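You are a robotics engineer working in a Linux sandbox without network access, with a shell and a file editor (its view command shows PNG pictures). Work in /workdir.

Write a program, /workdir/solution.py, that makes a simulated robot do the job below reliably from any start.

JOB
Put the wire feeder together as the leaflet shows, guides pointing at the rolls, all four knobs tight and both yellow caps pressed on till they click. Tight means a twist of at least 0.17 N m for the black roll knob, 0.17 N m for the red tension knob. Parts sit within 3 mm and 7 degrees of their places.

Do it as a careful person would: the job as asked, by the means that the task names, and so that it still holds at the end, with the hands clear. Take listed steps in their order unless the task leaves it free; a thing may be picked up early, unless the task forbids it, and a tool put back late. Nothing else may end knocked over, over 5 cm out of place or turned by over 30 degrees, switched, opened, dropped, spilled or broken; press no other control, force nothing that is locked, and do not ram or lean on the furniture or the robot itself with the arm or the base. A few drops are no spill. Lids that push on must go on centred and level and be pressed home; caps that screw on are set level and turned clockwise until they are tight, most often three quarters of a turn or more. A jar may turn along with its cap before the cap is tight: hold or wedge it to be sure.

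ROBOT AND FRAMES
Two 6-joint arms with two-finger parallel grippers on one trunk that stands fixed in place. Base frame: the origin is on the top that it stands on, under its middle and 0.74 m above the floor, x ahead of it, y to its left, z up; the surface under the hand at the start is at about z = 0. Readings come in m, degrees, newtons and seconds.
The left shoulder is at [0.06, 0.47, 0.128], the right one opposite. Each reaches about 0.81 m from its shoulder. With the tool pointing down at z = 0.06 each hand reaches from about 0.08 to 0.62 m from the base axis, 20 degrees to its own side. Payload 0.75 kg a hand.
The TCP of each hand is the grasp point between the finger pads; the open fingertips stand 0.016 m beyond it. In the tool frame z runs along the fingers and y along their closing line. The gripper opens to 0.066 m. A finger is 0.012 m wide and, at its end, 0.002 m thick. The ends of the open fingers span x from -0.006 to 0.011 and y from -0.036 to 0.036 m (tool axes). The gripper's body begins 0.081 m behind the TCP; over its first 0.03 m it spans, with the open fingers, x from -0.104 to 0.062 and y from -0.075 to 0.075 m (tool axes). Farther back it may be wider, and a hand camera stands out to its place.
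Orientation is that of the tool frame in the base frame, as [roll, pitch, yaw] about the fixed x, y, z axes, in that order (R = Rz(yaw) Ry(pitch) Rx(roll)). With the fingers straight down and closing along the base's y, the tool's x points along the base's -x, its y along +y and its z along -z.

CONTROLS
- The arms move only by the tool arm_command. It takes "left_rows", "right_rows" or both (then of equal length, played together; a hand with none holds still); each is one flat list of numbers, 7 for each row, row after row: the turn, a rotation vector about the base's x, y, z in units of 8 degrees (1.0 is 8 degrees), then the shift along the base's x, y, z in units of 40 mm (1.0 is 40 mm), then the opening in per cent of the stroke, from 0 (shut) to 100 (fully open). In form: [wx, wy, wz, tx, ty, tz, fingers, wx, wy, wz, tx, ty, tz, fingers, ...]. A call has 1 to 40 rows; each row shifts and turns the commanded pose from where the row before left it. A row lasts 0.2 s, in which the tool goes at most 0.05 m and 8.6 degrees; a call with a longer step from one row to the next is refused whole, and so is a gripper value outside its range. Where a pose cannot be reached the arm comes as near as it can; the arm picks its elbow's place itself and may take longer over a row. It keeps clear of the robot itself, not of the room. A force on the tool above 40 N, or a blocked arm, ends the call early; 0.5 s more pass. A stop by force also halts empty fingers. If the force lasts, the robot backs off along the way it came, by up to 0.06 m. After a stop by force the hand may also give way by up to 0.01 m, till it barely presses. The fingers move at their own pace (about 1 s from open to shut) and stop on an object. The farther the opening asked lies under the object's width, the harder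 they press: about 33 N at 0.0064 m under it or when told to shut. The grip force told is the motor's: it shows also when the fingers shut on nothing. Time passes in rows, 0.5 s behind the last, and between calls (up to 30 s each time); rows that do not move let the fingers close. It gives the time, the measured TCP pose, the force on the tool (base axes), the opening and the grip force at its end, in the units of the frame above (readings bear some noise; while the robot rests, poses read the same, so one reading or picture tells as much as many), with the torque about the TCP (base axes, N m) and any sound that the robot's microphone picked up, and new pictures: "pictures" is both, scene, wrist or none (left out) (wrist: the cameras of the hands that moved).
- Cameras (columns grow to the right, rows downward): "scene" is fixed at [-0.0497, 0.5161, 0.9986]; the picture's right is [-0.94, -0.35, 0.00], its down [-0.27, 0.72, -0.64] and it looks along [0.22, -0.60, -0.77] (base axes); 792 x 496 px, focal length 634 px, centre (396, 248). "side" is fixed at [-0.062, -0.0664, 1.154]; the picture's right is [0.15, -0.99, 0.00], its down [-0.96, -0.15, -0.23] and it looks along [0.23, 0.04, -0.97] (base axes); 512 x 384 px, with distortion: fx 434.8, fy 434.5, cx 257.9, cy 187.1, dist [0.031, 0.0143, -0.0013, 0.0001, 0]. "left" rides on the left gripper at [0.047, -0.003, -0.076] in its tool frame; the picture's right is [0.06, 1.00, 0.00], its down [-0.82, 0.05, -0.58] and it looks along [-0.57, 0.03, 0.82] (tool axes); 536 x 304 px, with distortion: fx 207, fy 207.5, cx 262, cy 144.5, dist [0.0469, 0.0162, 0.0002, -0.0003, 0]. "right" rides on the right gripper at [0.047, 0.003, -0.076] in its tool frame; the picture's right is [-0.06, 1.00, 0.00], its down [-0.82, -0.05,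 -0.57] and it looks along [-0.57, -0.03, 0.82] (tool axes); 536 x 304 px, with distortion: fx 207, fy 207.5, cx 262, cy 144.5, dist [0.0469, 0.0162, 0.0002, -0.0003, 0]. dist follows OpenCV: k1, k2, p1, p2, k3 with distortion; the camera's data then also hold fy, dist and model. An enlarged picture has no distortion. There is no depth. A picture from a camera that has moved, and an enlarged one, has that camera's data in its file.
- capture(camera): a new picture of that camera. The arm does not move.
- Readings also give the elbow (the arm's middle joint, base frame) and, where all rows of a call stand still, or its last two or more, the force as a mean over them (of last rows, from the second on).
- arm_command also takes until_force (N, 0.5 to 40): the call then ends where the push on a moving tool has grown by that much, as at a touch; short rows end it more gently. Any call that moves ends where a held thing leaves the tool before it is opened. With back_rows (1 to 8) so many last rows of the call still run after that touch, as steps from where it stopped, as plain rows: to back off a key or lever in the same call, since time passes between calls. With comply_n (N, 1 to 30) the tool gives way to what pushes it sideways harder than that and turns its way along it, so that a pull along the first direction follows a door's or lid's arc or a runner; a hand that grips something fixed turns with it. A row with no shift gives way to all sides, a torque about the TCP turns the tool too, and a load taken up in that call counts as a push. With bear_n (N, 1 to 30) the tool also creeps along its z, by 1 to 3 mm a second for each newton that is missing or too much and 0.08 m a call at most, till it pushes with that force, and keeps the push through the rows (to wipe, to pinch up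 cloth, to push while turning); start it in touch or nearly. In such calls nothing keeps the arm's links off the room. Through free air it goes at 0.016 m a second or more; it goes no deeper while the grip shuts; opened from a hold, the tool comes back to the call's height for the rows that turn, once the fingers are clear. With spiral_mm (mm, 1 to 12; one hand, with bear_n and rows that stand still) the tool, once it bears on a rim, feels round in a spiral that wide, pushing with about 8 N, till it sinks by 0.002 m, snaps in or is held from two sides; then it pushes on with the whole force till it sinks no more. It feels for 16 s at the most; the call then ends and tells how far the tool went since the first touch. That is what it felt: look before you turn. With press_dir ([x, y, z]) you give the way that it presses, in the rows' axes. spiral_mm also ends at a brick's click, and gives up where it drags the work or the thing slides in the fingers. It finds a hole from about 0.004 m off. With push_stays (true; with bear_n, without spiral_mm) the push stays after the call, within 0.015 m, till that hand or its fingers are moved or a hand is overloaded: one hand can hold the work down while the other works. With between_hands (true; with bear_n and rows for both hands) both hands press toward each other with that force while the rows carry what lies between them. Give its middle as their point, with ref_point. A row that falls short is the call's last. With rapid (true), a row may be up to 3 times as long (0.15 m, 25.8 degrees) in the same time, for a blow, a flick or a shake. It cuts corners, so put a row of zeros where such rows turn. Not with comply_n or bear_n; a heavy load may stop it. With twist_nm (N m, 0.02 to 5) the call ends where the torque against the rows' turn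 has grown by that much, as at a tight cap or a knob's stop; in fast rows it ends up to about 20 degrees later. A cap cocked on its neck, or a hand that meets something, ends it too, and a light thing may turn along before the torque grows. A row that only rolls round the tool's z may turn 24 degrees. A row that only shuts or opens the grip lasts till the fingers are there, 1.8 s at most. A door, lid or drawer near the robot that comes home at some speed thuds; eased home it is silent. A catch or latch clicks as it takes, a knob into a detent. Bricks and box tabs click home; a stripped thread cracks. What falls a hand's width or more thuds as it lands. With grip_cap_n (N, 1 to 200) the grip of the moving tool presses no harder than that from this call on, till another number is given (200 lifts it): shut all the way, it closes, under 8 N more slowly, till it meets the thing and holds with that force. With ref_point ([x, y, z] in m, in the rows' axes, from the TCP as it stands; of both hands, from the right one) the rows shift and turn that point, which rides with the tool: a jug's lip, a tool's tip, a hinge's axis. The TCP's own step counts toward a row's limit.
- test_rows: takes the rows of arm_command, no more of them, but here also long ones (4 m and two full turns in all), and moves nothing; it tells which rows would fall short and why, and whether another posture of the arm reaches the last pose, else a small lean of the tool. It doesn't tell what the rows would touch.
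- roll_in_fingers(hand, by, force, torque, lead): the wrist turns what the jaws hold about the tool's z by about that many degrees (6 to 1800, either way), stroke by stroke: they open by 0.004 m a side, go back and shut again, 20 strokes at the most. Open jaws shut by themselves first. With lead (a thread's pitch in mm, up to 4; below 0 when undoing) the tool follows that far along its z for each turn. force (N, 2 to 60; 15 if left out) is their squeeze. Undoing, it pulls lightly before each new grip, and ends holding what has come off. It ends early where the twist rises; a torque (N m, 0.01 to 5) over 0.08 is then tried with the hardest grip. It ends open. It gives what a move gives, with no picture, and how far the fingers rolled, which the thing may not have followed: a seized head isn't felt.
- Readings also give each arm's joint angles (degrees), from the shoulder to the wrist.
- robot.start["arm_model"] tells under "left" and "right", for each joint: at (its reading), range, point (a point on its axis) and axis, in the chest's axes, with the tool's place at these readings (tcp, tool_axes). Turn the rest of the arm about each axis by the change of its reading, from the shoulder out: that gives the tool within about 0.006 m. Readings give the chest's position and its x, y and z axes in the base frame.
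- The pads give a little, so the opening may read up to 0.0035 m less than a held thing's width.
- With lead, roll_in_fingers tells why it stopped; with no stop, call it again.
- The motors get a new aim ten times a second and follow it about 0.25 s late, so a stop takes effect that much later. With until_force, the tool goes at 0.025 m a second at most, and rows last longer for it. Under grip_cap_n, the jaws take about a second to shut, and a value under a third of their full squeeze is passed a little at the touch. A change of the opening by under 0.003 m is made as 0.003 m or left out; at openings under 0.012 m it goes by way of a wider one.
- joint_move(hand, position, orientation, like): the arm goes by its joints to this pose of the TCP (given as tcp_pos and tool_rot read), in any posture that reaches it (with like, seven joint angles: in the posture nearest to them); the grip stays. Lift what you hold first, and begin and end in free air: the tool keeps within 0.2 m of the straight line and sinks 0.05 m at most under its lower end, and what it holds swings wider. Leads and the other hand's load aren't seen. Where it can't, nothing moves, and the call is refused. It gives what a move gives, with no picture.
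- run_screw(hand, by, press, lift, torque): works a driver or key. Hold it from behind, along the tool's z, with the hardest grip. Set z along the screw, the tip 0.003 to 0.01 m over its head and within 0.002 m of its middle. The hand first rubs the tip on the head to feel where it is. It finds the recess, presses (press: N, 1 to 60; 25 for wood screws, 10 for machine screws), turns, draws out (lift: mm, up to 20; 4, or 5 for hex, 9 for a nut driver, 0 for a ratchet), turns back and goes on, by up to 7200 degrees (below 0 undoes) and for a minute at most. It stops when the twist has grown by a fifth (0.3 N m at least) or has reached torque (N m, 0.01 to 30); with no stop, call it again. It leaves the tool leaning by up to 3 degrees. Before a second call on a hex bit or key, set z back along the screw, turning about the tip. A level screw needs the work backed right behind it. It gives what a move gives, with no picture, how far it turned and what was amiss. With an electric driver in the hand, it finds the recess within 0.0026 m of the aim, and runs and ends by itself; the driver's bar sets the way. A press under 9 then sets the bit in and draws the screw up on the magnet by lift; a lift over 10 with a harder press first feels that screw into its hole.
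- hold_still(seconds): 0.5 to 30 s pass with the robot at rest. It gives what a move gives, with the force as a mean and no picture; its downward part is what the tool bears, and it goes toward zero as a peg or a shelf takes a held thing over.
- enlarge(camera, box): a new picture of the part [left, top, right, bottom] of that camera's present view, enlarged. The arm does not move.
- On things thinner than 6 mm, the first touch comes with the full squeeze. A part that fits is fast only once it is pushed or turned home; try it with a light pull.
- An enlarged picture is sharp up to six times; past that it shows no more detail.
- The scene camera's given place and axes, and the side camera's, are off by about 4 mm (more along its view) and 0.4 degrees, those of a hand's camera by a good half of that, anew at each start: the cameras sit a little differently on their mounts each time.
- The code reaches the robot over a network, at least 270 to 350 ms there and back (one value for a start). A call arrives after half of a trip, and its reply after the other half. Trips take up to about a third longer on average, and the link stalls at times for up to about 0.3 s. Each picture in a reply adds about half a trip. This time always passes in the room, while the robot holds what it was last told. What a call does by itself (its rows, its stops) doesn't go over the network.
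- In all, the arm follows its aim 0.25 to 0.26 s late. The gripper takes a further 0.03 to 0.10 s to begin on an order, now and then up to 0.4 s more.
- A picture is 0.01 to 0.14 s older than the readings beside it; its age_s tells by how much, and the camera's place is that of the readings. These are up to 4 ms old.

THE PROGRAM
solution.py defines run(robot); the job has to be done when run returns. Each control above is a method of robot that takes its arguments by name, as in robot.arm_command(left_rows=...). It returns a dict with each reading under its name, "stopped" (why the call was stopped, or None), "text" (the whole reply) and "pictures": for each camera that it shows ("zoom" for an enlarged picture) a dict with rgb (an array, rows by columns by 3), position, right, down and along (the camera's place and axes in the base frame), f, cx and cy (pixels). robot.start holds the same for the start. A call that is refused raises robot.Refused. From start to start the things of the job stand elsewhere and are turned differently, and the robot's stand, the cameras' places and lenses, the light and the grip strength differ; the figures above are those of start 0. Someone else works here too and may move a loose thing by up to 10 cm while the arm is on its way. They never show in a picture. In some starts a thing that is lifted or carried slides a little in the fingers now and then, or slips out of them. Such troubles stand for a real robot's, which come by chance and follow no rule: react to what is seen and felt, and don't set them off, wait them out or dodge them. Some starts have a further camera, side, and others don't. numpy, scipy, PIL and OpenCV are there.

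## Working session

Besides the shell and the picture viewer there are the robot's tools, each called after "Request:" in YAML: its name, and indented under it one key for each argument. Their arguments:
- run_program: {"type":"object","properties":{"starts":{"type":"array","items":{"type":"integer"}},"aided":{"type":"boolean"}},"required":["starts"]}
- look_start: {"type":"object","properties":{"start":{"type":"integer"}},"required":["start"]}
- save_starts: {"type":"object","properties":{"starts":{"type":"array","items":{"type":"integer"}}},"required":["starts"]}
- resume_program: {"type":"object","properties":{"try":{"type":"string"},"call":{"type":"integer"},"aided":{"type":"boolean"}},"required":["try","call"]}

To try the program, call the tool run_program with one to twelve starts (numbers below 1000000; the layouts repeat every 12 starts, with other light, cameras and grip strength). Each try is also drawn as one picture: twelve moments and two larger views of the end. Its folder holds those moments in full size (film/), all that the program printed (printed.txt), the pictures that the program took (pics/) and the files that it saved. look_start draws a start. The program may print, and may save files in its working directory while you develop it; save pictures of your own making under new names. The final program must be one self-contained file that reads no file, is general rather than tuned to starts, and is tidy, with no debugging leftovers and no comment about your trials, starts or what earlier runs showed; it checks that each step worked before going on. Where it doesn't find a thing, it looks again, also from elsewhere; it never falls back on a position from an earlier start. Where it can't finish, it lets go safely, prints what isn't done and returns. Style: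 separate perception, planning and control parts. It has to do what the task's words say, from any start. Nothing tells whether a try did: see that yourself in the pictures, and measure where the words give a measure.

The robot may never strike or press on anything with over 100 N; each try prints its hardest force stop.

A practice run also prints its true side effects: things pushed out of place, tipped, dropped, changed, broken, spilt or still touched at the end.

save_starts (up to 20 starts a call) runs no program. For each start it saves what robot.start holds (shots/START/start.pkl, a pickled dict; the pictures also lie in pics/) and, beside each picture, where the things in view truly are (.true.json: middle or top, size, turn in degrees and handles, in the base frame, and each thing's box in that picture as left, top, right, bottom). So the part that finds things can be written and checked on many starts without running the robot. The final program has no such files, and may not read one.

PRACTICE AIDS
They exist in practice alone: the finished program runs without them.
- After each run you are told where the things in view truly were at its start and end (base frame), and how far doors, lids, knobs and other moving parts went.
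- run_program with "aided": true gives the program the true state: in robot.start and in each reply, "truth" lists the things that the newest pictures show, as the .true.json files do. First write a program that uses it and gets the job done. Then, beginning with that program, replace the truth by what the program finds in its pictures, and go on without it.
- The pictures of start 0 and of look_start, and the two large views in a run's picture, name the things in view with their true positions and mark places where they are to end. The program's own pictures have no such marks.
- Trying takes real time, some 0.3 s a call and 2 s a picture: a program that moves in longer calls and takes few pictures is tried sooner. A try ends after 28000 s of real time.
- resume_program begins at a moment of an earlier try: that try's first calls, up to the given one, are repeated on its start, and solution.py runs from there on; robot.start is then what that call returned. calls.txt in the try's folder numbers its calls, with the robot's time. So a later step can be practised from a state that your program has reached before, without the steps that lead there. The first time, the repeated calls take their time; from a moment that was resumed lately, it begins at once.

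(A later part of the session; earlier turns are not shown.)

```bash
cd /workdir; cat src/55_* src/60_*
```

```text
# =============================================================================
# Planning: grasps, routes and places to look from
# =============================================================================

@dataclass
class Grasp:
    """A way to take hold of a part: the tool's pose, and the part's pose in the tool once it is held."""
    tool: np.ndarray
    hold: np.ndarray
    width: float
    opening: float = FULL_OPENING
    hover: np.ndarray = None
    cost: float = 0.0


class Planner:
    """Chooses poses and ways for the hand that it can reach and that touch nothing."""

    REACH = 0.592
    HOVER = 42 * MM
    PITCHES = np.array([0, 12, 22, 32, 42, 50, 56]) * DEG

    def __init__(self, bench):
        self.bench, self.calibration, self.chain = bench, bench.calibration, bench.calibration.chain

    def posture(self, pose):
        """The joint readings for a true pose of the tool, or None where it has no comfortable ones."""
        if not 0.12 < np.linalg.norm(self.chain.wrist(pose)) < self.REACH:
            return None
        angles = self.calibration.angles_for(pose, self.chain.elbow_up(pose))
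        if angles is None or angles[4] < 12 * DEG or abs(angles[3]) > 100 * DEG:
            return None
        return angles if (np.abs(self.chain.limits - angles[:, None]).min() > 4 * DEG
                          and (np.clip(angles, *self.chain.limits.T) == angles).all()) else None

    def above(self, pose, rise):
        """The pose raised, and drawn toward the shoulder where it would be out of reach."""
        wrist = self.chain.wrist(pose) + rise * Z
        farthest = np.sqrt((self.REACH - MM) ** 2 - wrist[2] ** 2)
        return shifted(pose, rise * Z - wrist * (1, 1, 0) * max(0.0, 1 - farthest / np.hypot(*wrist[:2])))

    @staticmethod
    def clearance(points, solids):
        """The least distance of points from solids, up to 30 mm."""
        least = 30 * MM
        for shape, pose in solids:
            local = carry(inverse(pose), points)
            near = local[np.linalg.norm(local - shape.middle, axis=1) < shape.radius + least]
            if len(near):
                least = min(least, shape.clearance(near).min())
        return least

    def route(self, start, goal, opening, held=None):
        """Postures that lead to the goal over everything in the way, no higher than need be."""
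        points, solids = hand_points(opening), self.bench.solids()
        if held:
            points = np.r_[points, carry(held.pose, held.kind.shape.points)]

        def room(pose):
            placed = carry(pose, points)
            return min(self.clearance(placed, solids), placed[:, 2].min() - 25 * MM)

        ends = [self.calibration.tool(angles) for angles in (start, goal)]
        room_at_ends = np.array([room(pose) for pose in ends])

        def spare(pose):
            away = np.linalg.norm([pose[:3, 3] - end[:3, 3] for end in ends], axis=1)
            return room(pose) - min(22 * MM, (room_at_ends - 3 * MM + 0.2 * away).min())

        options = []
        for height in (0, 0.09, 0.12, 0.15, 0.19, 0.25, 0.32):
            vias = [self.posture(self.above(pose, height - pose[2, 3])) for pose in ends if pose[2, 3] < height]
            if any(via is None for via in vias):
                continue
            path = [*vias, goal]
            samples = np.concatenate([np.linspace(a, b, 3 + int(np.abs((b - a) * (1, 1, 1, 0.5, 0.5, 0.25)).max() / 0.04))
                                      for a, b in zip([start, *path], path)])
            options.append((min(spare(self.calibration.tool(angles)) for angles in samples), path))
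            if options[-1][0] >= 0:
                break
        if options[-1][0] < 0: print('   ROUTE TIGHT', [round(o[0] / MM) for o in options])  #D
        return max(options, key=lambda option: option[0])[1]

    def pinches(self, part, pitch, roll=0.0):
        """The grasps of a part for which the tool leans this much from the vertical."""
        for spin, (point, closing, width) in itertools.product(part.kind.spins, part.kind.grips):
            pose = part.pose @ spin
            point, closing = carry(pose, point), pose[:3, :3] @ closing
            if abs(closing[2]) > 0.14:
                continue
            for across, lean in itertools.product((closing, -closing), {(r, p, 0.0) for r in (-roll, roll) for p in (-pitch, pitch)}):
                down = unit(across[2] * across - Z)
                axes = np.column_stack([np.cross(across, down), across, down]) @ turn(lean)
                tool = frame(point - axes @ PINCH, axes)
                rise = max(0.0, 2 * MM - carry(tool, hand_points(width + 16 * MM))[:, 2].min())
                if rise < 4 * MM:
                    tool = shifted(tool, rise * Z)
                    yield Grasp(tool, inverse(tool) @ turned_about(pose, point, turn_onto(across, axes[:, 1])), width)

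    def _weigh(self, grasp, solids, angles):
        """Sets a grasp's opening, hover posture and cost; tells whether it can be done."""
        hover_pose = self.above(grasp.tool, self.HOVER)
        grasp.hover = self.posture(hover_pose)
        if grasp.hover is None or self.posture(grasp.tool) is None:
            return False
        way_down = [nudged(grasp.tool, share * step_between(grasp.tool, hover_pose)) for share in (0, 0.4)]
        rooms = []
        for gap in (12 * MM, 8 * MM, 5 * MM):
            opening = min(grasp.width + 2 * gap, FULL_OPENING)
            points = np.concatenate([carry(pose, hand_points(opening)) for pose in way_down])
            rooms.append((min(self.clearance(points, solids), 2 * gap), opening))
            if rooms[-1][0] > gap:
                break
        room, grasp.opening = max(rooms)
        grasp.cost = 10 * np.exp(-room / (5 * MM)) + 0.15 * abs(grasp.hover[5] - angles[5])
        return room > 1.5 * MM

    def placement(self, step, hold, angles):
        """The best way to bring a held part to its seat: (cost, turn of the part on the seat), or None."""
        pinch = carry(inverse(hold), PINCH)
        if tilt_of(FINGERS_DOWN @ hold) > 15 * DEG or np.linalg.norm(pinch[:2] - np.array(step.leading) * MM) > 12 * MM:
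            return None
        width = step.kind.grips[0][2]
        points, solids, options = hand_points(width + 10 * MM), self.bench.solids(), []
        for spin in step.kind.spins[::1 if step.kind.period else 3]:
            tool = self.bench.seat(step) @ spin @ inverse(hold)
            posture = self.posture(tool)
            if posture is not None and abs(posture[5]) < 160 * DEG:
                room = self.clearance(carry(tool, points) + (step.rest + 4 * MM) * Z, solids)
                if room > 0:
                    options.append((5 * np.exp(-room / (2 * MM)) + 0.15 * abs(posture[5] - angles[5]), spin))
        return min(options, key=lambda option: option[0], default=None)

    def grasp_for(self, part, step, angles):
        """A grasp from which the part can go straight to its seat, or else one to move it by; None if there is none."""
        solids = self.bench.solids(but=part)
        plain = [grasp for grasp in self.pinches(part, 0.0) if self._weigh(grasp, solids, angles)]
        direct = []
        for grasp in sorted(plain, key=lambda grasp: grasp.cost)[:8]:
            placement = self.placement(step, grasp.hold, grasp.hover)
            if placement:
                direct.append((grasp.cost + placement[0], grasp))
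        if direct:
            return min(direct, key=lambda option: option[0])[1]
        for roll, pitch in sorted(itertools.product((0.0, 10 * DEG, 18 * DEG), self.PITCHES), key=lambda lean: 2.5 * lean[0] + lean[1]):
            grasps = [grasp for grasp in self.pinches(part, pitch, roll) if self._weigh(grasp, solids, angles)]
            if grasps:
                return min(grasps, key=lambda grasp: grasp.cost)
        return None

    def set_down(self, held, opening, angles):
        """A pose of the tool that stands a held part on a free spot within easy reach, or None."""
        solids, here = self.bench.solids(), self.calibration.tool(angles)[:3, 3]
        out = TABLE_GRID - self.chain.shoulder * (1, 1, 0)
        spots = TABLE_GRID[(np.abs(np.linalg.norm(out, axis=1) - 0.36) < 0.16) & self.bench.bare_table()]
        room = np.min([shape.clearance(carry(inverse(pose), spots + 5 * MM * Z)) for shape, pose in solids], axis=0)
        merit = np.minimum(room - held.kind.shape.radius, 45 * MM) - 0.05 * np.linalg.norm(spots - here, axis=1)
        points = hand_points(opening + 24 * MM)
        for spot in spots[np.argsort(-merit)[:60:3]]:
            options = []
            for yaw in np.arange(0, 360, 30) * DEG:
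                tool = upright(spot, yaw) @ inverse(held.pose)
                posture, placed = self.posture(tool), carry(tool, points)
                if (posture is not None and placed[:, 2].min() > -MM and self.clearance(placed, solids) > 12 * MM
                        and self.posture(self.above(tool, self.HOVER)) is not None):
                    options.append((abs(posture[5] - angles[5]) + abs(posture[3]), tool))
            if options:
                return min(options, key=lambda option: option[0])[1]
        return None

    def viewpoints(self):
        """Poses of the tool from which to look over the table."""
        return [upright(self.chain.shoulder * (1, 1, 0) + turn(Z * way) @ (out, 0, 0.19), yaw) @ FINGERS_DOWN
                for out in (0.2, 0.3, 0.4, 0.5) for way in np.arange(0, 111, 15) * DEG for yaw in np.arange(0, 360, 45) * DEG]

    def best_viewpoint(self, view, viewpoints, interest, angles):
        """Takes from a list the viewpoint that shows most of the table's points of interest, and gives its posture."""
        points, solids, mount = hand_points(FULL_OPENING), self.bench.solids(), self.calibration.mount()
        here = self.calibration.tool(angles)

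        def gain(pose):
            grid = carry(inverse(pose @ mount), TABLE_GRID)
            effort = np.abs(step_between(here, pose)) @ (0.1, 0.1, 0.1, 1, 1, 1)
            return (interest * view.shows(view.pixels(grid), 12) * ramp(np.linalg.norm(grid, axis=1), 0.5, 0.3)).sum() / (2 + effort)

        viewpoints.sort(key=gain)
        while viewpoints:
            pose = viewpoints.pop()
            posture = self.posture(pose)
            if posture is not None and self.clearance(carry(pose, points), solids) >= 30 * MM:
                return posture
        return None
# =============================================================================
# Control: the arm
# =============================================================================

class Setback(Exception):
    """A move didn't work out; the step is taken up again after a fresh look."""


class Arm:
    """Moves the right arm and its fingers, and keeps its latest readings.

    Every move counts from where the arm is measured to be, which takes out its sag.
    """

    ROW_TURN, ROW_ROLL, ROW_SHIFT = 8 * DEG, 23 * DEG, 40 * MM
    STILL = np.zeros(6)

    def __init__(self, robot):
        self.robot = robot
        self.chain = Chain(robot.start)
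        self.aperture = 100.0
        self.sounds = []
        self._take(robot.start)

    def _take(self, reply):
        self.reply = reply
        pose = frame(self.reading('tcp_pos'), Rotation.from_euler('xyz', self.reading('tool_rot') * DEG).as_matrix())
        self.angles = self.chain.solve(pose, self.reading('joint angles')[Chain.USED] * DEG)[0]
        self.opening = float(self.reading('grip_width'))
        if reply.get('heard'):
            self.sounds.append(str(reply['heard']))
        if reply.get('heard') or reply.get('stopped'): print('   >>', reply.get('heard'), '|', reply['stopped'])  #D
        return reply

    def reading(self, name):
        return np.array(self.reply[f'right_{name}'], float)

    def send(self, steps, **options):
        """Plays steps of the tool (rotation vector and shift), one to a row; gives why it stopped, if it did."""
        steps = np.reshape(steps, (-1, 6))
        rows = np.c_[steps[:, :3] / self.ROW_TURN, steps[:, 3:] / self.ROW_SHIFT, np.full(len(steps), self.aperture)]
        return self._take(self.robot.arm_command(right_rows=rows.ravel().tolist(), **options))['stopped']

    def follow(self, path, pace=1.0, **options):
        """Goes through a list of postures; tells whether it got to the end unhindered."""
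        steps = []
        for start, end in zip([self.angles, *path], path):
            count, excess = 1, np.inf
            while excess > 1:
                poses = [self.chain.pose(angles) for angles in np.linspace(start, end, count + 1)]
                leg = np.array([step_between(*pair) for pair in zip(poses, poses[1:])])
                excess = max(np.linalg.norm(leg[:, :3], axis=1).max() / self.ROW_TURN,
                             np.linalg.norm(leg[:, 3:], axis=1).max() / (pace * self.ROW_SHIFT))
                count = max(count + 1, int(count * excess))
            steps.extend(leg)
        steps.append(self.STILL)
        return not any(self.send(steps[i:i + 40], **options) for i in range(0, len(steps), 40))

    def roll(self, axis, angle, sink=0.0, **options):
        """Turns the tool about an axis along its fingers; gives why it stopped, if it did."""
        count = int(abs(angle) / self.ROW_ROLL) + 1
        return self.send([np.r_[axis * angle, -sink * Z] / count] * count, **options)

    def bear(self, force, steps=(STILL, STILL), **options):
        """Sinks until the tool bears down with this force, and keeps that up through the steps."""
        return self.send(steps, bear_n=force, press_dir=[0.0, 0.0, -1.0], **options)

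    def set_opening(self, opening):
        """The opening that the fingers take during the next move."""
        self.aperture = float(np.clip(100 * opening / FULL_OPENING, 0, 100))

    def open(self, opening):
        self.set_opening(opening)
        self.send([self.STILL])

    def shut(self, force=200):
        self.set_opening(0)
        self.send([self.STILL] * 2, grip_cap_n=force)
```

```bash
cd /workdir; cat src/70_*; cat dev/build.py dev/logwrap.py dev/aid.py dev/stub.py
```

```text
# =============================================================================
# Control: the job
# =============================================================================

class Fitter:
    """Carries out the leaflet's steps with the right hand, looking and feeling as it goes."""

    TRIES = 8
    TIGHT = 0.33

    def __init__(self, robot, arm, plate):
        self.robot, self.arm = robot, arm
        mount = inverse(arm.chain.pose(Arm(robot).angles)) @ View(robot.start['pictures']['right']).pose
        self.calibration = Calibration(arm.chain, mount, plate)
        self.bench = Bench(self.calibration)
        self.planner = Planner(self.bench)
        self.held = None
        self.held_width = 0.0
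        self.view = None

    # ---- looking

    def tool(self):
        return self.calibration.tool(self.arm.angles)

    def picture(self):
        return self.robot.capture(camera='right')['pictures']['right']

    def look(self):
        """Takes a picture with the hand camera and learns from it about the held part or the loose ones."""
        picture = self.picture()
        self.view = self.bench.take_in(picture, self.arm.angles, self.arm.opening, self.held)
        if self.held:
            self.bench.see_held(picture, self.arm.opening, self.held)
        else:
            self.bench.scan(self.view)
        return self.view

    def get_bearings(self):
        """Looks at the plate from several sides to learn the arm's errors, and finds the leaflets."""
        views = []
        for shift, yaw in (((-0.06, 0, 0.2), 180), ((-0.02, -0.1, 0.17), 235), ((0, -0.07, 0.09), 275),
                           ((-0.03, 0.06, 0.16), 140), ((0, 0.05, 0.085), 95)):
            pose = upright(self.calibration.plate()[:3, 3] + shift, yaw * DEG) @ FINGERS_DOWN
            if self.planner.posture(pose) is None:
                continue
            self.travel(self.planner.posture(pose))
            picture = self.picture()
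            self.calibration.see_fingers(View(picture), self.arm.opening)
            views.append(self.bench.take_in(picture, self.arm.angles, self.arm.opening))
        if sum(view.shows_plate for view in views) < 3:
            raise Setback('the feeder plate is not where it seemed to be')
        fixed = [View(picture) for name, picture in self.robot.start['pictures'].items() if name in ('scene', 'side')]
        self.bench.leaflets = find_leaflets(views + fixed, [1.0] * len(views) + [0.3] * len(fixed))
        for self.view in views:
            self.bench.scan(self.view)

    def search(self, kinds, near=None, looks=12):
        """Looks over the table, first around a given place, until no part of these kinds is missing."""
        interest = 1.0 / (1 + 10 * self.bench.times_seen) if near is None else np.exp(-np.linalg.norm(TABLE_GRID - near, axis=1) / 0.06)
        interest = interest * self.bench.open_table()
        viewpoints = self.planner.viewpoints()
        for _ in range(looks):
            if not set(kinds) & set(self.bench.missing()):
                return
            posture = self.planner.best_viewpoint(self.view, viewpoints, interest, self.arm.angles)
            if posture is None:
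                return
            print('  search', [k.name for k in self.bench.missing()])  #D
            self.travel(posture, FULL_OPENING)
            interest = interest * (1 - 0.9 * self.bench.table_in(self.look()))

    # ---- moving

    def move(self, path, pace=1.0):
        unhindered = self.arm.follow(path, pace)
        self.check_hold()
        if not unhindered:
            raise Setback(f'a move was stopped: {self.arm.reply["stopped"]}')

    def check_hold(self):
        if self.held and abs(self.arm.opening - self.held_width) > 4 * MM:
            self.held = None
            raise Setback('the part is not in the fingers')

    def travel(self, posture, opening=None):
        """Goes to a posture over whatever is in the way, the fingers taking a new opening as it goes."""
        if opening:
            self.arm.set_opening(opening)
        self.move(self.planner.route(self.arm.angles, posture, max(opening or 0, self.arm.opening), self.held))

    def go(self, pose, pace):
        """A short, straight move."""
        posture = self.calibration.angles_for(pose, self.arm.angles)
        if posture is None:
            raise Setback('a pose is out of reach')
        self.move([posture], pace)
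        miss = step_between(pose, self.tool())
        print(f"   t={self.arm.reply['t']} miss", miss[:3] / DEG, miss[3:] / MM, 'F', self.arm.reading('ft_force'))  #D
        return miss[3:]

    def rise(self, height):
        self.go(self.planner.above(self.tool(), height), 0.4)

    def lower_to(self, pose, tolerance, last_leg):
        """Comes down to a pose in stages, each making up for where the soft joints left the one before."""
        for _ in range(3):
            miss = self.go(self.planner.above(pose, last_leg), 0.25)
            if np.linalg.norm(miss[:2]) < 1.5 * tolerance:
                break
            self.go(self.planner.above(pose, last_leg + 25 * MM), 0.4)
        for _ in range(3):
            miss = self.go(pose, 0.12)
            if miss[2] < 1.5 * MM and np.linalg.norm(miss[:2]) < tolerance:
                break
        return miss

    # ---- fetching

    def pick_up(self, step):
        """Finds a part for the step, checks from close by that it is still there, and lifts it."""
        for _ in range(6):
            part, grasp = self.choose(step)
            self.travel(grasp.hover, grasp.opening)
            planned_at, part.seen_from = part.pose, np.inf
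            self.look()
            if part not in self.bench.loose:
                print('  GONE')  #D
                self.search([step.kind], planned_at[:3, 3])
            elif np.abs(step_between(planned_at, part.pose) * (0.05, 0.05, 0.05, 1, 1, 1)).max() < 6 * MM:
                break
        else:
            raise Setback('the part does not stay where it was seen')
        goal = part.pose @ inverse(planned_at) @ grasp.tool
        print('  grasp', goal[:3, 3] / MM, 'lean', round(180 - tilt_of(goal) / DEG), 'q', grasp.hover / DEG, 'open', grasp.opening / MM, 'cost', round(grasp.cost, 2))  #D
        miss = self.lower_to(goal, 2 * MM, 20 * MM)
        if np.linalg.norm(miss) > 7 * MM:
            raise Setback('the fingers did not get down beside the part')
        self.arm.shut()
        self.bench.loose.remove(part)
        self.held, self.held_width = Part(part.kind, shifted(grasp.hold, (inverse(self.tool()) @ goal)[:3, 3] * (1, 0, 1))), grasp.width - MM
        print('   width', self.arm.opening / MM, self.arm.reading('grip_force'))  #D
        self.check_hold()
        self.rise(self.planner.HOVER + 10 * MM)

    def choose(self, step):
        """The known part that is best to take for a step, and the grasp for it."""
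        for _ in range(2):
            parts = [part for part in self.bench.loose if part.kind is step.kind]
            options = [(part, self.planner.grasp_for(part, step, self.arm.angles)) for part in parts]
            options = [(part, grasp) for part, grasp in options if grasp]
            if options:
                return min(options, key=lambda option: option[1].cost + 5 * (not self.planner.placement(step, option[1].hold, option[1].hover)))
            self.search([step.kind], looks=20)
        raise Setback('no such part was found where the hand can take it')

    def let_go(self, gap=5 * MM):
        """Opens the fingers a little, and draws them up without brushing the part."""
        holding = self.tool()
        self.held = None
        self.arm.open(self.held_width + MM + 2 * gap)
        self.go(self.planner.above(holding, 58 * MM), 0.35)

    def set_down(self):
        """Stands the held part on a free spot, to take it up again in a better way."""
        goal = self.planner.set_down(self.held, self.arm.opening, self.arm.angles)
        if goal is None:
            raise Setback('there is no free spot to set the part down')
        spot = goal @ self.held.pose
        print('  set down at', spot[:3, 3] / MM)  #D
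        self.travel(self.planner.posture(self.planner.above(goal, self.planner.HOVER)))
        self.look()
        self.lower_to(shifted(spot @ inverse(self.held.pose), 3 * MM * Z), 6 * MM, 15 * MM)
        self.arm.bear(2)
        self.bench.loose.append(Part(self.held.kind, upright((self.tool() @ self.held.pose)[:3, 3] * (1, 1, 0), heading(spot[:3, 0]))))
        self.let_go(10 * MM)
        self.look()

    # ---- fitting

    def off_seat(self, step):
        """How far the held part is from its seat: aside, and above."""
        offset = (self.tool() @ self.held.pose)[:3, 3] - self.bench.seat(step)[:3, 3]
        print(f"   t={self.arm.reply['t']} off seat", offset / MM, 'tilt', round(tilt_of(self.tool() @ self.held.pose) / DEG, 1))  #D
        return np.linalg.norm(offset[:2]), offset[2]

    def is_down(self, step):
        aside, above = self.off_seat(step)
        return aside < 4 * MM and above < step.rest + 2.2 * MM

    def insert(self, step):
        """Brings the held part over its seat and works it down; tells whether the grasp allowed that."""
        for _ in range(4):
            placement = self.planner.placement(step, self.held.pose, self.arm.angles)
            if placement is None:
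                return False

            def over_seat(height):
                return shifted(self.bench.seat(step) @ placement[1] @ inverse(self.held.pose), (step.entry + height) * Z)

            self.travel(self.planner.posture(over_seat(34 * MM)))
            self.look()
            if self.planner.placement(step, self.held.pose, self.arm.angles) is None:
                return False
            self.lower_to(over_seat(4 * MM), 1.5 * MM, 12 * MM)
            self.arm.bear(3)
            for stage in range(3):
                self.check_hold()
                if self.is_down(step):
                    break
                self.feel_in(step, stage)
            self.check_hold()
            self.look()
            if self.is_down(step):
                return True
            self.go(over_seat(40 * MM), 0.3)
        raise Setback('the part does not go down onto its seat')

    def feel_in(self, step, stage):
        """Seeks the fit for a part that bears on a rim: in a spiral, or by turning it to and fro."""
        print('   FEEL', stage)  #D
        partly_in = self.off_seat(step)[1] < step.entry - 3.5 * MM
        if step.kind.period and (stage == 1) != partly_in:
            swings = np.repeat((1, -1, -1, 1), 4)[:, None] * np.r_[Z * 1.2 * DEG, 0, 0, 0]
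            self.arm.bear(4, swings)
        else:
            self.arm.bear(6, spiral_mm=4)

    def press_home(self, step):
        """Presses the held cap down till it clicks."""
        for force in (22, 30):
            if self.clicked():
                return
            self.arm.bear(force)
            self.off_seat(step)  #D
        if not self.clicked():
            raise Setback('the cap did not click')

    def clicked(self):
        return any(word in sound for sound in self.arm.sounds for word in ('snap', 'click'))

    def over_knob(self, step, height, roll):
        """The posture for gripping a knob that stands this high over its seat, with the wrist rolled so."""
        seat, tool = self.bench.seat(step), self.tool()
        place = seat[:3, 3] + (height + step.kind.grips[0][0][2] + PINCH[2] + 1.5 * MM) * Z
        pose = upright(place, heading(tool[:3, 0]) + self.arm.angles[5] - roll) @ FINGERS_DOWN
        return self.calibration.angles_for(pose, np.r_[self.arm.angles[:5], roll])

    def regrip_knob(self, step, height, roll, force):
        """Lets go of the knob, rolls the wrist back and grips again; gives the axis to turn about."""
        arm = self.arm
        self.held = None
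        arm.open(step.kind.grips[0][2] + 13 * MM)
        arm.roll(arm.chain.pose(self.over_knob(step, height, roll))[:3, 2], roll - arm.angles[5])
        posture = self.over_knob(step, height, arm.angles[5])
        for _ in range(3):
            miss = self.go(self.calibration.tool(posture), 0.3)
            if np.linalg.norm(miss * (1, 1, 0.6)) < 2 * MM:
                break
        arm.shut(force)
        if abs(arm.opening - step.kind.grips[0][2] + MM) > 4 * MM:
            raise Setback('the knob is not between the fingers')
        return arm.chain.pose(posture)[:3, 2]

    def screw_down(self, step):
        """Runs a knob down its thread with a light grip, then tightens it slowly with the full one."""
        arm, height = self.arm, step.rest - MM
        for _ in range(14):
            axis = self.regrip_knob(step, height, -163 * DEG, 15)
            stopped = arm.roll(axis, 325 * DEG, sink=MM, twist_nm=0.15)
            print(f"   t={arm.reply['t']} stroke", round(arm.angles[5] / DEG), arm.reading('ft_torque')[2], arm.opening)  #D
            height = max(0.0, height - MM)
            if (stopped or arm.reading('ft_torque')[2] > 0.13) and self.tighten(step, height):
                return
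        raise Setback('the knob does not get tight')

    def tighten(self, step, height):
        axis, twists = self.regrip_knob(step, height, -60 * DEG, 200), []
        while len(twists) < 20 and (len(twists) < 4 or max(twists[-3:]) > 0.12):
            self.arm.roll(axis, 4 * DEG)
            twists.append(self.arm.reading('ft_torque')[2])
            if len(twists) > 1 and min(twists[-2:]) >= self.TIGHT - 0.04 and max(twists[-2:]) >= self.TIGHT:
                print('   tight', [float(t) for t in twists])  #D
                return True
        print('   not tight', [float(t) for t in twists])  #D
        return False

    def carry_out(self, step):
        """One go at a step, from finding the part to checking it on its seat."""
        for _ in range(4):
            if not self.held:
                self.pick_up(step)
            self.arm.sounds.clear()
            if self.insert(step):
                break
            self.set_down()
        else:
            raise Setback('the part cannot be taken up in a way that fits')
        if step.fastening == 'snap':
            self.press_home(step)
        elif step.fastening == 'thread':
            self.screw_down(step)
        self.bench.fitted.append(step)
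        self.let_go()
        self.arm.open(FULL_OPENING)
        self.bench.see_seated(self.look(), step)

    def do(self, step):
        print('=====', step, 'call', len(self.robot.log) - 1)  #D
        for _ in range(self.TRIES):
            try:
                return self.carry_out(step)
            except Setback as setback:
                print(f'{step}: {setback}; trying again')
                print('  SETBACK at call', len(self.robot.log) - 1)  #D
                place = self.tool()[:3, 3] * (1, 1, 0)
                self.rise(50 * MM)
                if not self.held:
                    self.arm.open(FULL_OPENING)
                    self.look()
                    self.search([step.kind], place)
        raise Setback(f'{step} is not fitted')


def run(robot):
    arm = Arm(robot)
    plate = find_plate([View(picture) for name, picture in robot.start['pictures'].items() if name != 'left'])
    fitter = Fitter(robot, arm, plate)
    global FITTER; FITTER = fitter  #D
    fitter.get_bearings()
    fitter.search(fitter.bench.missing())
    for step in LEAFLET_STEPS:
        fitter.do(step)
    fitter.rise(0.08)
import glob,sys
def source(upto='zz'):
    return '\n\n'.join(open(f).read().rstrip()+'\n' for f in sorted(glob.glob('/workdir/src/*.py')) if f.split('/')[-1][:2]<=upto)
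if __name__=='__main__':
    s=source()
    open('/workdir/dev/feeder.py','w').write(s)
    if len(sys.argv)>1:
        if sys.argv[1]!='final':
            s=s.replace("import itertools\n","import os as _os\n_os.environ['OPENBLAS_NUM_THREADS']='1'\nimport itertools\n",1); res=None
            for f in sys.argv[1:]:
                if ':' in f: res=(f.split(':')[0],int(f.split(':')[1]))
                elif f!='dev': s+='\n\n'+open(f).read()
            s+=f'\n_RESUME={res!r}\n'+open('/workdir/dev/logwrap.py').read()
        else: s=''.join(l for l in s.splitlines(True) if not l.rstrip().endswith('#D'))
        open('/workdir/solution.py','w').write(s)

# ---- development wrapper ----
import pickle as _pk, time as _tm, traceback as _tb, cv2 as _cv
class _Log:
    def __init__(s, robot):
        s._r=robot; s.Refused=robot.Refused; s.log=[]; s._old=[]
        if _RESUME:
            s._old=_pk.load(open(f'/workdir/runs/{_RESUME[0]}/log.pkl','rb'))[:_RESUME[1]+1]; s.start=s._replay('start')
        else: s.start=robot.start; s._add('start',{},robot.start)
    def _replay(s,name):
        e=s._old.pop(0); s.log.append(e); assert e[0]==name,(len(s.log),e[0],name)
        if 'refused' in e[2]: raise s.Refused(e[2]['refused'])
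        return {**e[2],'pictures':{c:{**p,'rgb':_cv.imdecode(np.frombuffer(p['png'],np.uint8),1)} for c,p in e[2]['pictures'].items()}}
    def _add(s,name,kw,r):
        q={k:v for k,v in r.items() if k!='pictures'}
        q['pictures']={c:{**{k:v for k,v in p.items() if k!='rgb'},'png':_cv.imencode('.png',p['rgb'])[1].tobytes()} for c,p in r.get('pictures',{}).items()}
        s.log.append((name,kw,q))
    def __getattr__(s,name):
        def g(**kw):
            if s._old: return s._replay(name)
            try: r=getattr(s._r,name)(**kw)
            except s.Refused as e:
                s.log.append((name,kw,{'refused':str(e),'pictures':{}})); raise
            s._add(name,kw,r); return r
        return g
_run=run
def run(robot):
    global LOG
    L=LOG=_Log(robot); t0=_tm.time(); _cv.setNumThreads(1)
    import sys as _sys
    _so=_sys.stdout; _sys.stdout=open('out.txt','w',buffering=1)
    try: _run(L)
    except Exception: print(_tb.format_exc()); print(_tb.format_exc()[-600:],file=_so)
    finally:
        _sys.stdout.close(); _sys.stdout=_so
        print('real time',round(_tm.time()-t0),'cpu',round(_tm.process_time()),'calls',len(L.log))
        _pk.dump(L.log,open('log.pkl','wb'))
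TN={'blue wire guide':BLUE_GUIDE,'white wire guide':WHITE_GUIDE,'brass wire guide':BRASS_GUIDE,'drive roll':ROLL,'black roll knob':ROLL_KNOB,'pressure arm':LEVER,'yellow pivot cap':CAP,'red tension knob':TENSION_KNOB}
TOFF={BLUE_GUIDE:(-4,0,0),BRASS_GUIDE:(-2.5,0,0),LEVER:(0,16.5,0)}
def true_pose(t): return upright((*t['centre'][:2],0),t.get('yaw',0)*DEG)@frame(np.array(TOFF.get(TN[t['name']],(0,0,0)))*MM)
def _scan(self,view,colours):
    e=[e for e in LOG.log if 'right' in e[2]['pictures'] and (_cv.imdecode(np.frombuffer(e[2]['pictures']['right']['png'],np.uint8),1)==view.rgb).all()] if len(LOG.log)<16 else [LOG.log[-1]]
    for t in e[-1][2].get('truth',[]):
        if t['name'] not in TN or t['centre'][2]>.03: continue
        k=TN[t['name']]; P=true_pose(t)
        if t.get('tilt',0)>20: print('  TIPPED',t); raise RuntimeError('tipped')
        old=[p for p in self.loose if p.kind is k and np.linalg.norm(p.pose[:3,3]-P[:3,3])<.02]
        d=np.linalg.norm(view.pose[:3,3]-P[:3,3])
        if old and d>old[0].seen_from: continue
        f=locate(view,k.shape,inverse(view.pose)@P,in_axes(scatter((.2,.2,4),(4,4,.7)),view.pose[:3,:3].T),self.screens(view,old[0] if old else None)); Q=view.pose@f.pose
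        if f.count<60 or f.support<.25 or d>.45: continue
        Q=upright((*Q[:2,3],0),heading(Q[:3,0]) if k.period else 0)
        if old: old[0].pose=Q; old[0].seen_from=d
        else:
            same=[p for p in self.loose if p.kind is k]
            if k not in self.missing() and same: print('  MOVED',t); self.loose.remove(min(same,key=lambda p:np.linalg.norm(p.pose[:3,3]-P[:3,3])+(p.seen_from<9)))
            self.loose.append(Part(k,Q,d))
    for p in list(self.loose):
        if p.seen_from>9 and np.linalg.norm(view.pose[:2,3]-p.pose[:2,3])<.12: self.loose.remove(p)
Bench.scan_parts=_scan
Fitter.TRIES=3
```

```bash
cd /workdir; cat dev/plan_test.py dev/layouts.py dev/util.py dev/offline.py dev/mover.py; cat dev/parts0.py; ls shots/0 shots/0/pics; cat shots/0/pics/*scene*.true.json | head -80
```

```text
from util import *
from feeder import *
from layouts import truth
import time
exec(open('/workdir/dev/aid.py').read())
def bench_of(s):
    st=pickle.load(open(f'/workdir/shots/{s}/start.pkl','rb')); ch=Chain(st); cal=Calibration(ch,frame((.047,.003,-.076),turn(np.array([-26.87,-28.52,90.2])*DEG)),upright((.27,-.17-(.05 if s%12==7 else 0),.035),-90*DEG))
    b=Bench(cal); b.loose=[Part(TN[t['name']],true_pose(t)) for t in truth(s) if t['name'] in TN]
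    V=[View(st['pictures'][c]) for c in ('scene','side')]; b.leaflets=find_leaflets(V,[1,1]); b.times_seen[:]=1; b.times_bare[:]=1
    return b,Planner(b)
if __name__=='__main__':
  for s in range(12):
    b,p=bench_of(s); q=p.chain.rest; t=time.time(); o=''
    for st in LEAFLET_STEPS:
        opts=[(x,p.grasp_for(x,st,q)) for x in b.loose if x.kind is st.kind]; ok=[z for z in opts if z[1]]
        if not ok: o+=f' NONE:{st.kind.name}{opts[0][0].pose[:2,3]*1000}'; b.loose.remove(opts[0][0]); continue
        x,g=min(ok,key=lambda z:z[1].cost+5*(not p.placement(st,z[1].hold,z[1].hover))); pl=p.placement(st,g.hold,g.hover); p.route(q,g.hover,g.opening); b.loose.remove(x)
        o+=f" {180-tilt_of(g.tool)/DEG:.0f}/{g.cost:.1f}/"+(f'{pl[0]:.1f}' if pl else 'relay'+('' if p.set_down(Part(x.kind,g.hold),g.width,g.hover) is not None else 'FAIL'))
        if pl: q=p.posture(shifted(b.seat(st)@pl[1]@inverse(g.hold),(st.entry+.034)*Z)); p.route(g.hover,q,g.width,Part(x.kind,g.hold))
        b.fitted.append(st)
    print(s,o,round(time.time()-t))
import json,glob,numpy as np,pickle
def truth(s):
    out={}
    for f in glob.glob(f'/workdir/shots/{s}/pics/*.true.json'):
        j=json.load(open(f)); j=j if isinstance(j,list) else j.get('things',j)
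        for t in j: out[(t['name'],tuple(t.get('centre',t.get('top',(0,)))))]=t
    return list(out.values())
if __name__=='__main__':
    ab={'blue wire guide':'B','white wire guide':'W','brass wire guide':'G','drive roll':'R','black roll knob':'K','pressure arm':'L','yellow pivot cap':'C','red tension knob':'T'}
    for s in range(12):
        T=sorted(truth(s),key=lambda t:t['name'])
        print(s,' '.join(f"{ab[t['name']]}({t['centre'][0]*1000:.0f},{t['centre'][1]*1000:.0f}|{np.hypot(t['centre'][0]-.06,t['centre'][1]+.47)*100:.0f})" for t in T if t['name'] in ab))
    print([ (t['name'],t['centre'],t['size'],t.get('yaw')) for t in truth(0) if t['name'] not in ab])
    st=pickle.load(open('/workdir/shots/0/start.pkl','rb')); print(st['arm_model']['right'])
import pickle, cv2, numpy as np, sys, glob
sys.path.insert(0,'/workdir')
from mont import mont
def load(run):
    return pickle.load(open(f'/workdir/runs/{run}/log.pkl','rb'))
def pic(p):
    q=dict(p); q['rgb']=cv2.imdecode(np.frombuffer(p['png'],np.uint8),1); return q
def shots(L,cams=('right','left','zoom')):
    out=[]
    for i,(n,kw,r) in enumerate(L):
        for c in r['pictures']:
            if c in cams: out.append((i,c,r))
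    return out
np.set_printoptions(precision=2,suppress=True,linewidth=200)
def overlay(view,items,scale=2,crop=None,gain=1.0):
    import feeder as F
    im=np.clip(view.rgb*float(gain),0,255).astype(np.uint8)
    im=cv2.resize(im,None,fx=scale,fy=scale,interpolation=cv2.INTER_CUBIC)
    for it in items:
        solid,pose=it[:2]; col=it[2] if len(it)>2 else (255,0,255)
        e=F.EdgeSet(view,solid,pose,it[3] if len(it)>3 else ())
        if len(e)==0: continue
        px,n=e.project(pose)
        for p in (px+0.5)*scale-0.5: cv2.circle(im,(int(round(p[0]*16)),int(round(p[1]*16))),12,col,-1,cv2.LINE_AA,4)
    if crop is not None:
        l,t,r,b=[int(c*scale) for c in crop]; im=im[max(t,0):b,max(l,0):r]
    return im
"""Replays a logged run through the present program (no robot)."""
import sys,os,subprocess,pickle
run=sys.argv[1]; n=int(sys.argv[2]) if len(sys.argv)>2 else 10**6
sys.path.insert(0,'/workdir/dev'); from build import source
s=source()+''.join('\n'+open(f).read() for f in sys.argv[3:])+f'\n_RESUME={(run,n)!r}\n'+open('/workdir/dev/logwrap.py').read()
open('/workdir/tmp/off_solution.py','w').write(s); sys.path.insert(0,'/workdir/tmp'); import off_solution as S
class R:
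    class Refused(Exception): pass
    def __getattr__(s,k): raise SystemExit('end of log at '+k)
S.LOG=S._Log(R()); S._run(S.LOG)
import numpy as np, os, sys
from scipy.spatial.transform import Rotation as Rot
class M:
    def __init__(s,robot,h='right'):
        s.robot=robot;s.h=h;s.p=np.array(robot.start[h+'_tcp_pos']);s.e=np.array([0.,0,180]);s.g=100
    def R(s,e): return Rot.from_euler('z',e[2],degrees=True)*Rot.from_euler('xyz',[180+e[0],e[1],0],degrees=True)
    def go(s,p=None,e=None,g=None,still=1,**k):
        p=s.p if p is None else np.array(p,float); e=s.e if e is None else np.array(e,float)
        if g is not None: s.g=g
        n=int(max(1,np.ceil(np.linalg.norm(p-s.p)/0.045),np.ceil(np.linalg.norm(e-s.e)/8)))
        rows=[]
        for i in range(n):
            w=(s.R(s.e+(e-s.e)*(i+1)/n)*s.R(s.e+(e-s.e)*i/n).inv()).as_rotvec(degrees=True)
            rows+=list(w/8)+list((p-s.p)/n/0.04)+[s.g]
        rows+=([0]*6+[s.g])*still
        s.p=p;s.e=e
        r=s.robot.arm_command(**{s.h+'_rows':[float(x) for x in rows]},**k)
        print(p,e,r['t'],r[s.h+'_tcp_pos'],r[s.h+'_tool_rot'],r['stopped'])
        return r
from shapecal import *
G=lambda p:type('P',(),p)
def nose(s,g,ax): return s.turned((0,0,g.h),ax,[(g.l,g.r),(g.n1,g.r),(g.n2,g.r2)],soft=(1,))
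def block(g): return Solid(1).box((-g.l,-g.w,0),(g.l,g.w,g.H))
GP=dict(l=10,w=7,H=30,h=22,r=4.5,n1=16,n2=28,r2=1.7)
def blue(p): g=G(p); return nose(block(g),g,X).turned((0,0,g.h),-X,[(g.l,g.a),(g.b,g.c)])
def white(p): g=G(p); return nose(nose(block(g),g,X),g,-X)
def brass(p): g=G(p); return nose(block(g),g,X).turned((0,0,g.h),-X,[(g.l,g.a),(g.b,g.a)])
def roll(p): g=G(p); return Solid(1).turned((0,0,0),Z,[(0,g.r),(g.H,g.r)]).square_mark((0,0,g.H),g.s,g.s)
def knob(p): g=G(p); return Solid(1).turned((0,0,0),Z,[(0,g.r0),(g.h,g.r),(g.H,g.r2)])
def arm(p):
    g=G(p); s=Solid(1).box((-g.l,-g.w,0),(g.l,g.w,g.H)).round_mark((g.hx,g.hy,g.H),g.hr).round_mark((-g.hx,g.hy,g.H),g.hr)
    s.turned((g.rx,g.ry,0),Z,[(g.z0,g.rr),(g.z1,g.rr),(g.z2,g.rr2)]).round_mark((g.rx,g.ry,g.z2),g.ri).turned((g.rx,g.ry,0),Z,[(g.z2,g.rb),(g.z2+1,g.rb)],soft=(1,))
    return s
defs={'blue':(blue,dict(GP,a=4,b=20,c=6.5),(-4,0)),'white':(white,GP,(0,0)),'brass':(brass,dict(GP,a=5.5,b=23),(-2.5,0)),'drive':(roll,dict(r=20,H=14,s=13),(0,0)),
 'black':(knob,dict(r0=12.5,r=12.5,h=16.5,H=18,r2=11),(0,0)),'red':(knob,dict(r0=12.5,r=12.5,h=30.5,H=32,r2=11),(0,0)),'yellow':(knob,dict(r0=8,r=8,h=14.5,H=16,r2=6.5),(0,0)),
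 'pressure':(arm,dict(l=37,w=11,H=20,hx=26.5,hy=0,hr=4.6,rx=0,ry=-27,z0=7,z1=19,z2=20,rr=15,rr2=14,ri=10,rb=5.5),(0,17.5))}
if __name__=='__main__':
  obs={k:[] for k in defs}; ims=[]
  for run in ('005_start1','005_start3','005_start10'):
    L=load(run); S=shots(L,('zoom',)); tr=[t for t in [r for n,k,r in L if n=='capture'][0]['truth'] if t['centre'][1]<0.2 and t['name']!='leaflet']
    for t,(i,c,r) in zip(tr,S[8:]):
        k=t['name'].split()[0]; b,p,off=defs[k]; v=View(pic(r['pictures'][c]))
        W=upright((*t['centre'][:2],0),t['yaw']*DEG)@frame((off[0]*MM,off[1]*MM,0))
        W2,sc=slide(v,b(p),W,70); del v.edge_maps
        print(k,round(sc,2),(W2-W)[:2,3]*1000,end='; ')
        if sc>0.15 and not (run[-2:]=='10' and k in('pressure',)): T=inverse(v.pose)@W2; obs[k].append([v,T,wcov(v,(.3,.3,2),(10,10,2)),T])
    print()
  for k,(b,p,off) in defs.items():
    print(k,end=': '); p=calibrate(b,p,obs[k]); v,T=obs[k][1][:2]
    ims.append(overlay(v,[(b(p),T)],1.25,(236,118,556,378),1.4))
  mont(ims,'/workdir/tmp/a.png',4)
shots/0:
pics
start.pkl

shots/0/pics:
000_left.json
000_left.png
000_left.true.json
000_right.json
000_right.png
000_right.true.json
000_scene.json
000_scene.png
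000_scene.true.json
000_side.json
000_side.png
000_side.true.json
{"time_s": 0.0, "things": [{"name": "blue wire guide", "centre": [0.105, -0.026, 0.015], "size": [0.048, 0.014, 0.03], "yaw": 4.0, "tilt": 0, "foot_top_z": [0.0, 0.03], "box": [408, 345, 436, 363]}, {"name": "white wire guide", "centre": [0.278, -0.018, 0.015], "size": [0.056, 0.014, 0.03], "yaw": -138.0, "tilt": 0, "foot_top_z": [0.0, 0.03], "box": [313, 319, 343, 337]}, {"name": "brass wire guide", "centre": [0.373, -0.097, 0.015], "size": [0.051, 0.014, 0.03], "yaw": -128.0, "tilt": 0, "foot_top_z": [0.0, 0.03], "box": [286, 272, 312, 290]}, {"name": "drive roll", "centre": [0.108, 0.111, 0.007], "size": [0.04, 0.04, 0.014], "yaw": -129.0, "tilt": 0, "foot_top_z": [0.0, 0.014], "box": [380, 412, 405, 438]}, {"name": "pressure arm", "centre": [0.25, -0.394, 0.012], "size": [0.074, 0.057, 0.023], "yaw": -123.0, "tilt": 0, "foot_top_z": [0.0, 0.023], "box": [390, 175, 424, 204]}, {"name": "drive roll", "centre": [0.276, 0.113, 0.007], "size": [0.04, 0.04, 0.014], "yaw": 174.0, "tilt": 0, "foot_top_z": [0.0, 0.014], "box": [286, 381, 311, 406]}, {"name": "pressure arm", "centre": [0.111, -0.181, 0.012], "size": [0.074, 0.057, 0.023], "yaw": -44.0, "tilt": 0, "foot_top_z": [0.0, 0.023], "box": [422, 271, 459, 309]}, {"name": "black roll knob", "centre": [0.4, -0.007, 0.009], "size": [0.025, 0.025, 0.018], "yaw": -164.0, "tilt": 0, "foot_top_z": [0.0, 0.018], "box": [258, 307, 273, 323]}, {"name": "red tension knob", "centre": [0.169, -0.375, 0.016], "size": [0.025, 0.025, 0.032], "yaw": -176.0, "tilt": 0, "foot_top_z": [0.0, 0.032], "box": [439, 197, 452, 216]}, {"name": "yellow pivot cap", "centre": [0.257, -0.491, 0.008], "size": [0.016, 0.016, 0.016], "yaw": -100.0, "tilt": 0, "foot_top_z": [0.0, 0.016],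 "box": [420, 159, 427, 168]}, {"name": "black roll knob", "centre": [0.296, 0.062, 0.009], "size": [0.025, 0.025, 0.018], "yaw": -92.0, "tilt": 0, "foot_top_z": [0.0, 0.018], "box": [293, 355, 309, 373]}, {"name": "red tension knob", "centre": [0.34, -0.372, 0.016], "size": [0.025, 0.025, 0.032], "yaw": -142.0, "tilt": 0, "foot_top_z": [0.0, 0.032], "box": [363, 178, 375, 197]}, {"name": "yellow pivot cap", "centre": [0.396, -0.406, 0.008], "size": [0.016, 0.016, 0.016], "yaw": -100.0, "tilt": 0, "foot_top_z": [0.0, 0.016], "box": [348, 169, 355, 178]}, {"name": "brass retaining cap", "centre": [0.31, 0.49, 0.016], "size": [0.034, 0.034, 0.031], "yaw": -90.0, "tilt": 0, "foot_top_z": [0.0, 0.031]}, {"name": "leaflet", "centre": [0.559, 0.34, 0.133], "size": [0.42, 0.193, 0.265], "yaw": -90.0, "tilt": 0, "foot_top_z": [0.0, 0.265], "box": [0, 251, 197, 496]}, {"name": "copper nozzle", "centre": [0.22, 0.49, 0.023], "size": [0.025, 0.025, 0.046], "yaw": -90.0, "tilt": 0, "foot_top_z": [0.0, 0.046]}]}
```

View /workdir/start0/pics/000_side.png

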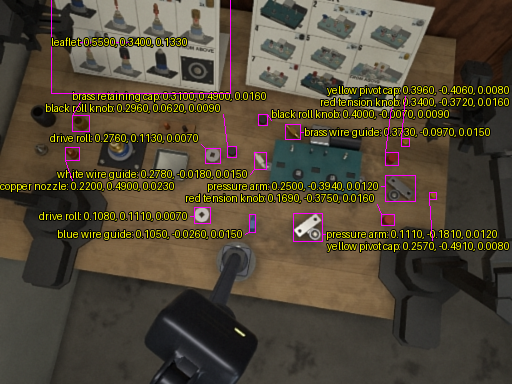

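```bash
cd /workdir; python3 dev/build.py dev dev/aid.py dev/stub.py
```

```text
(no output)
```

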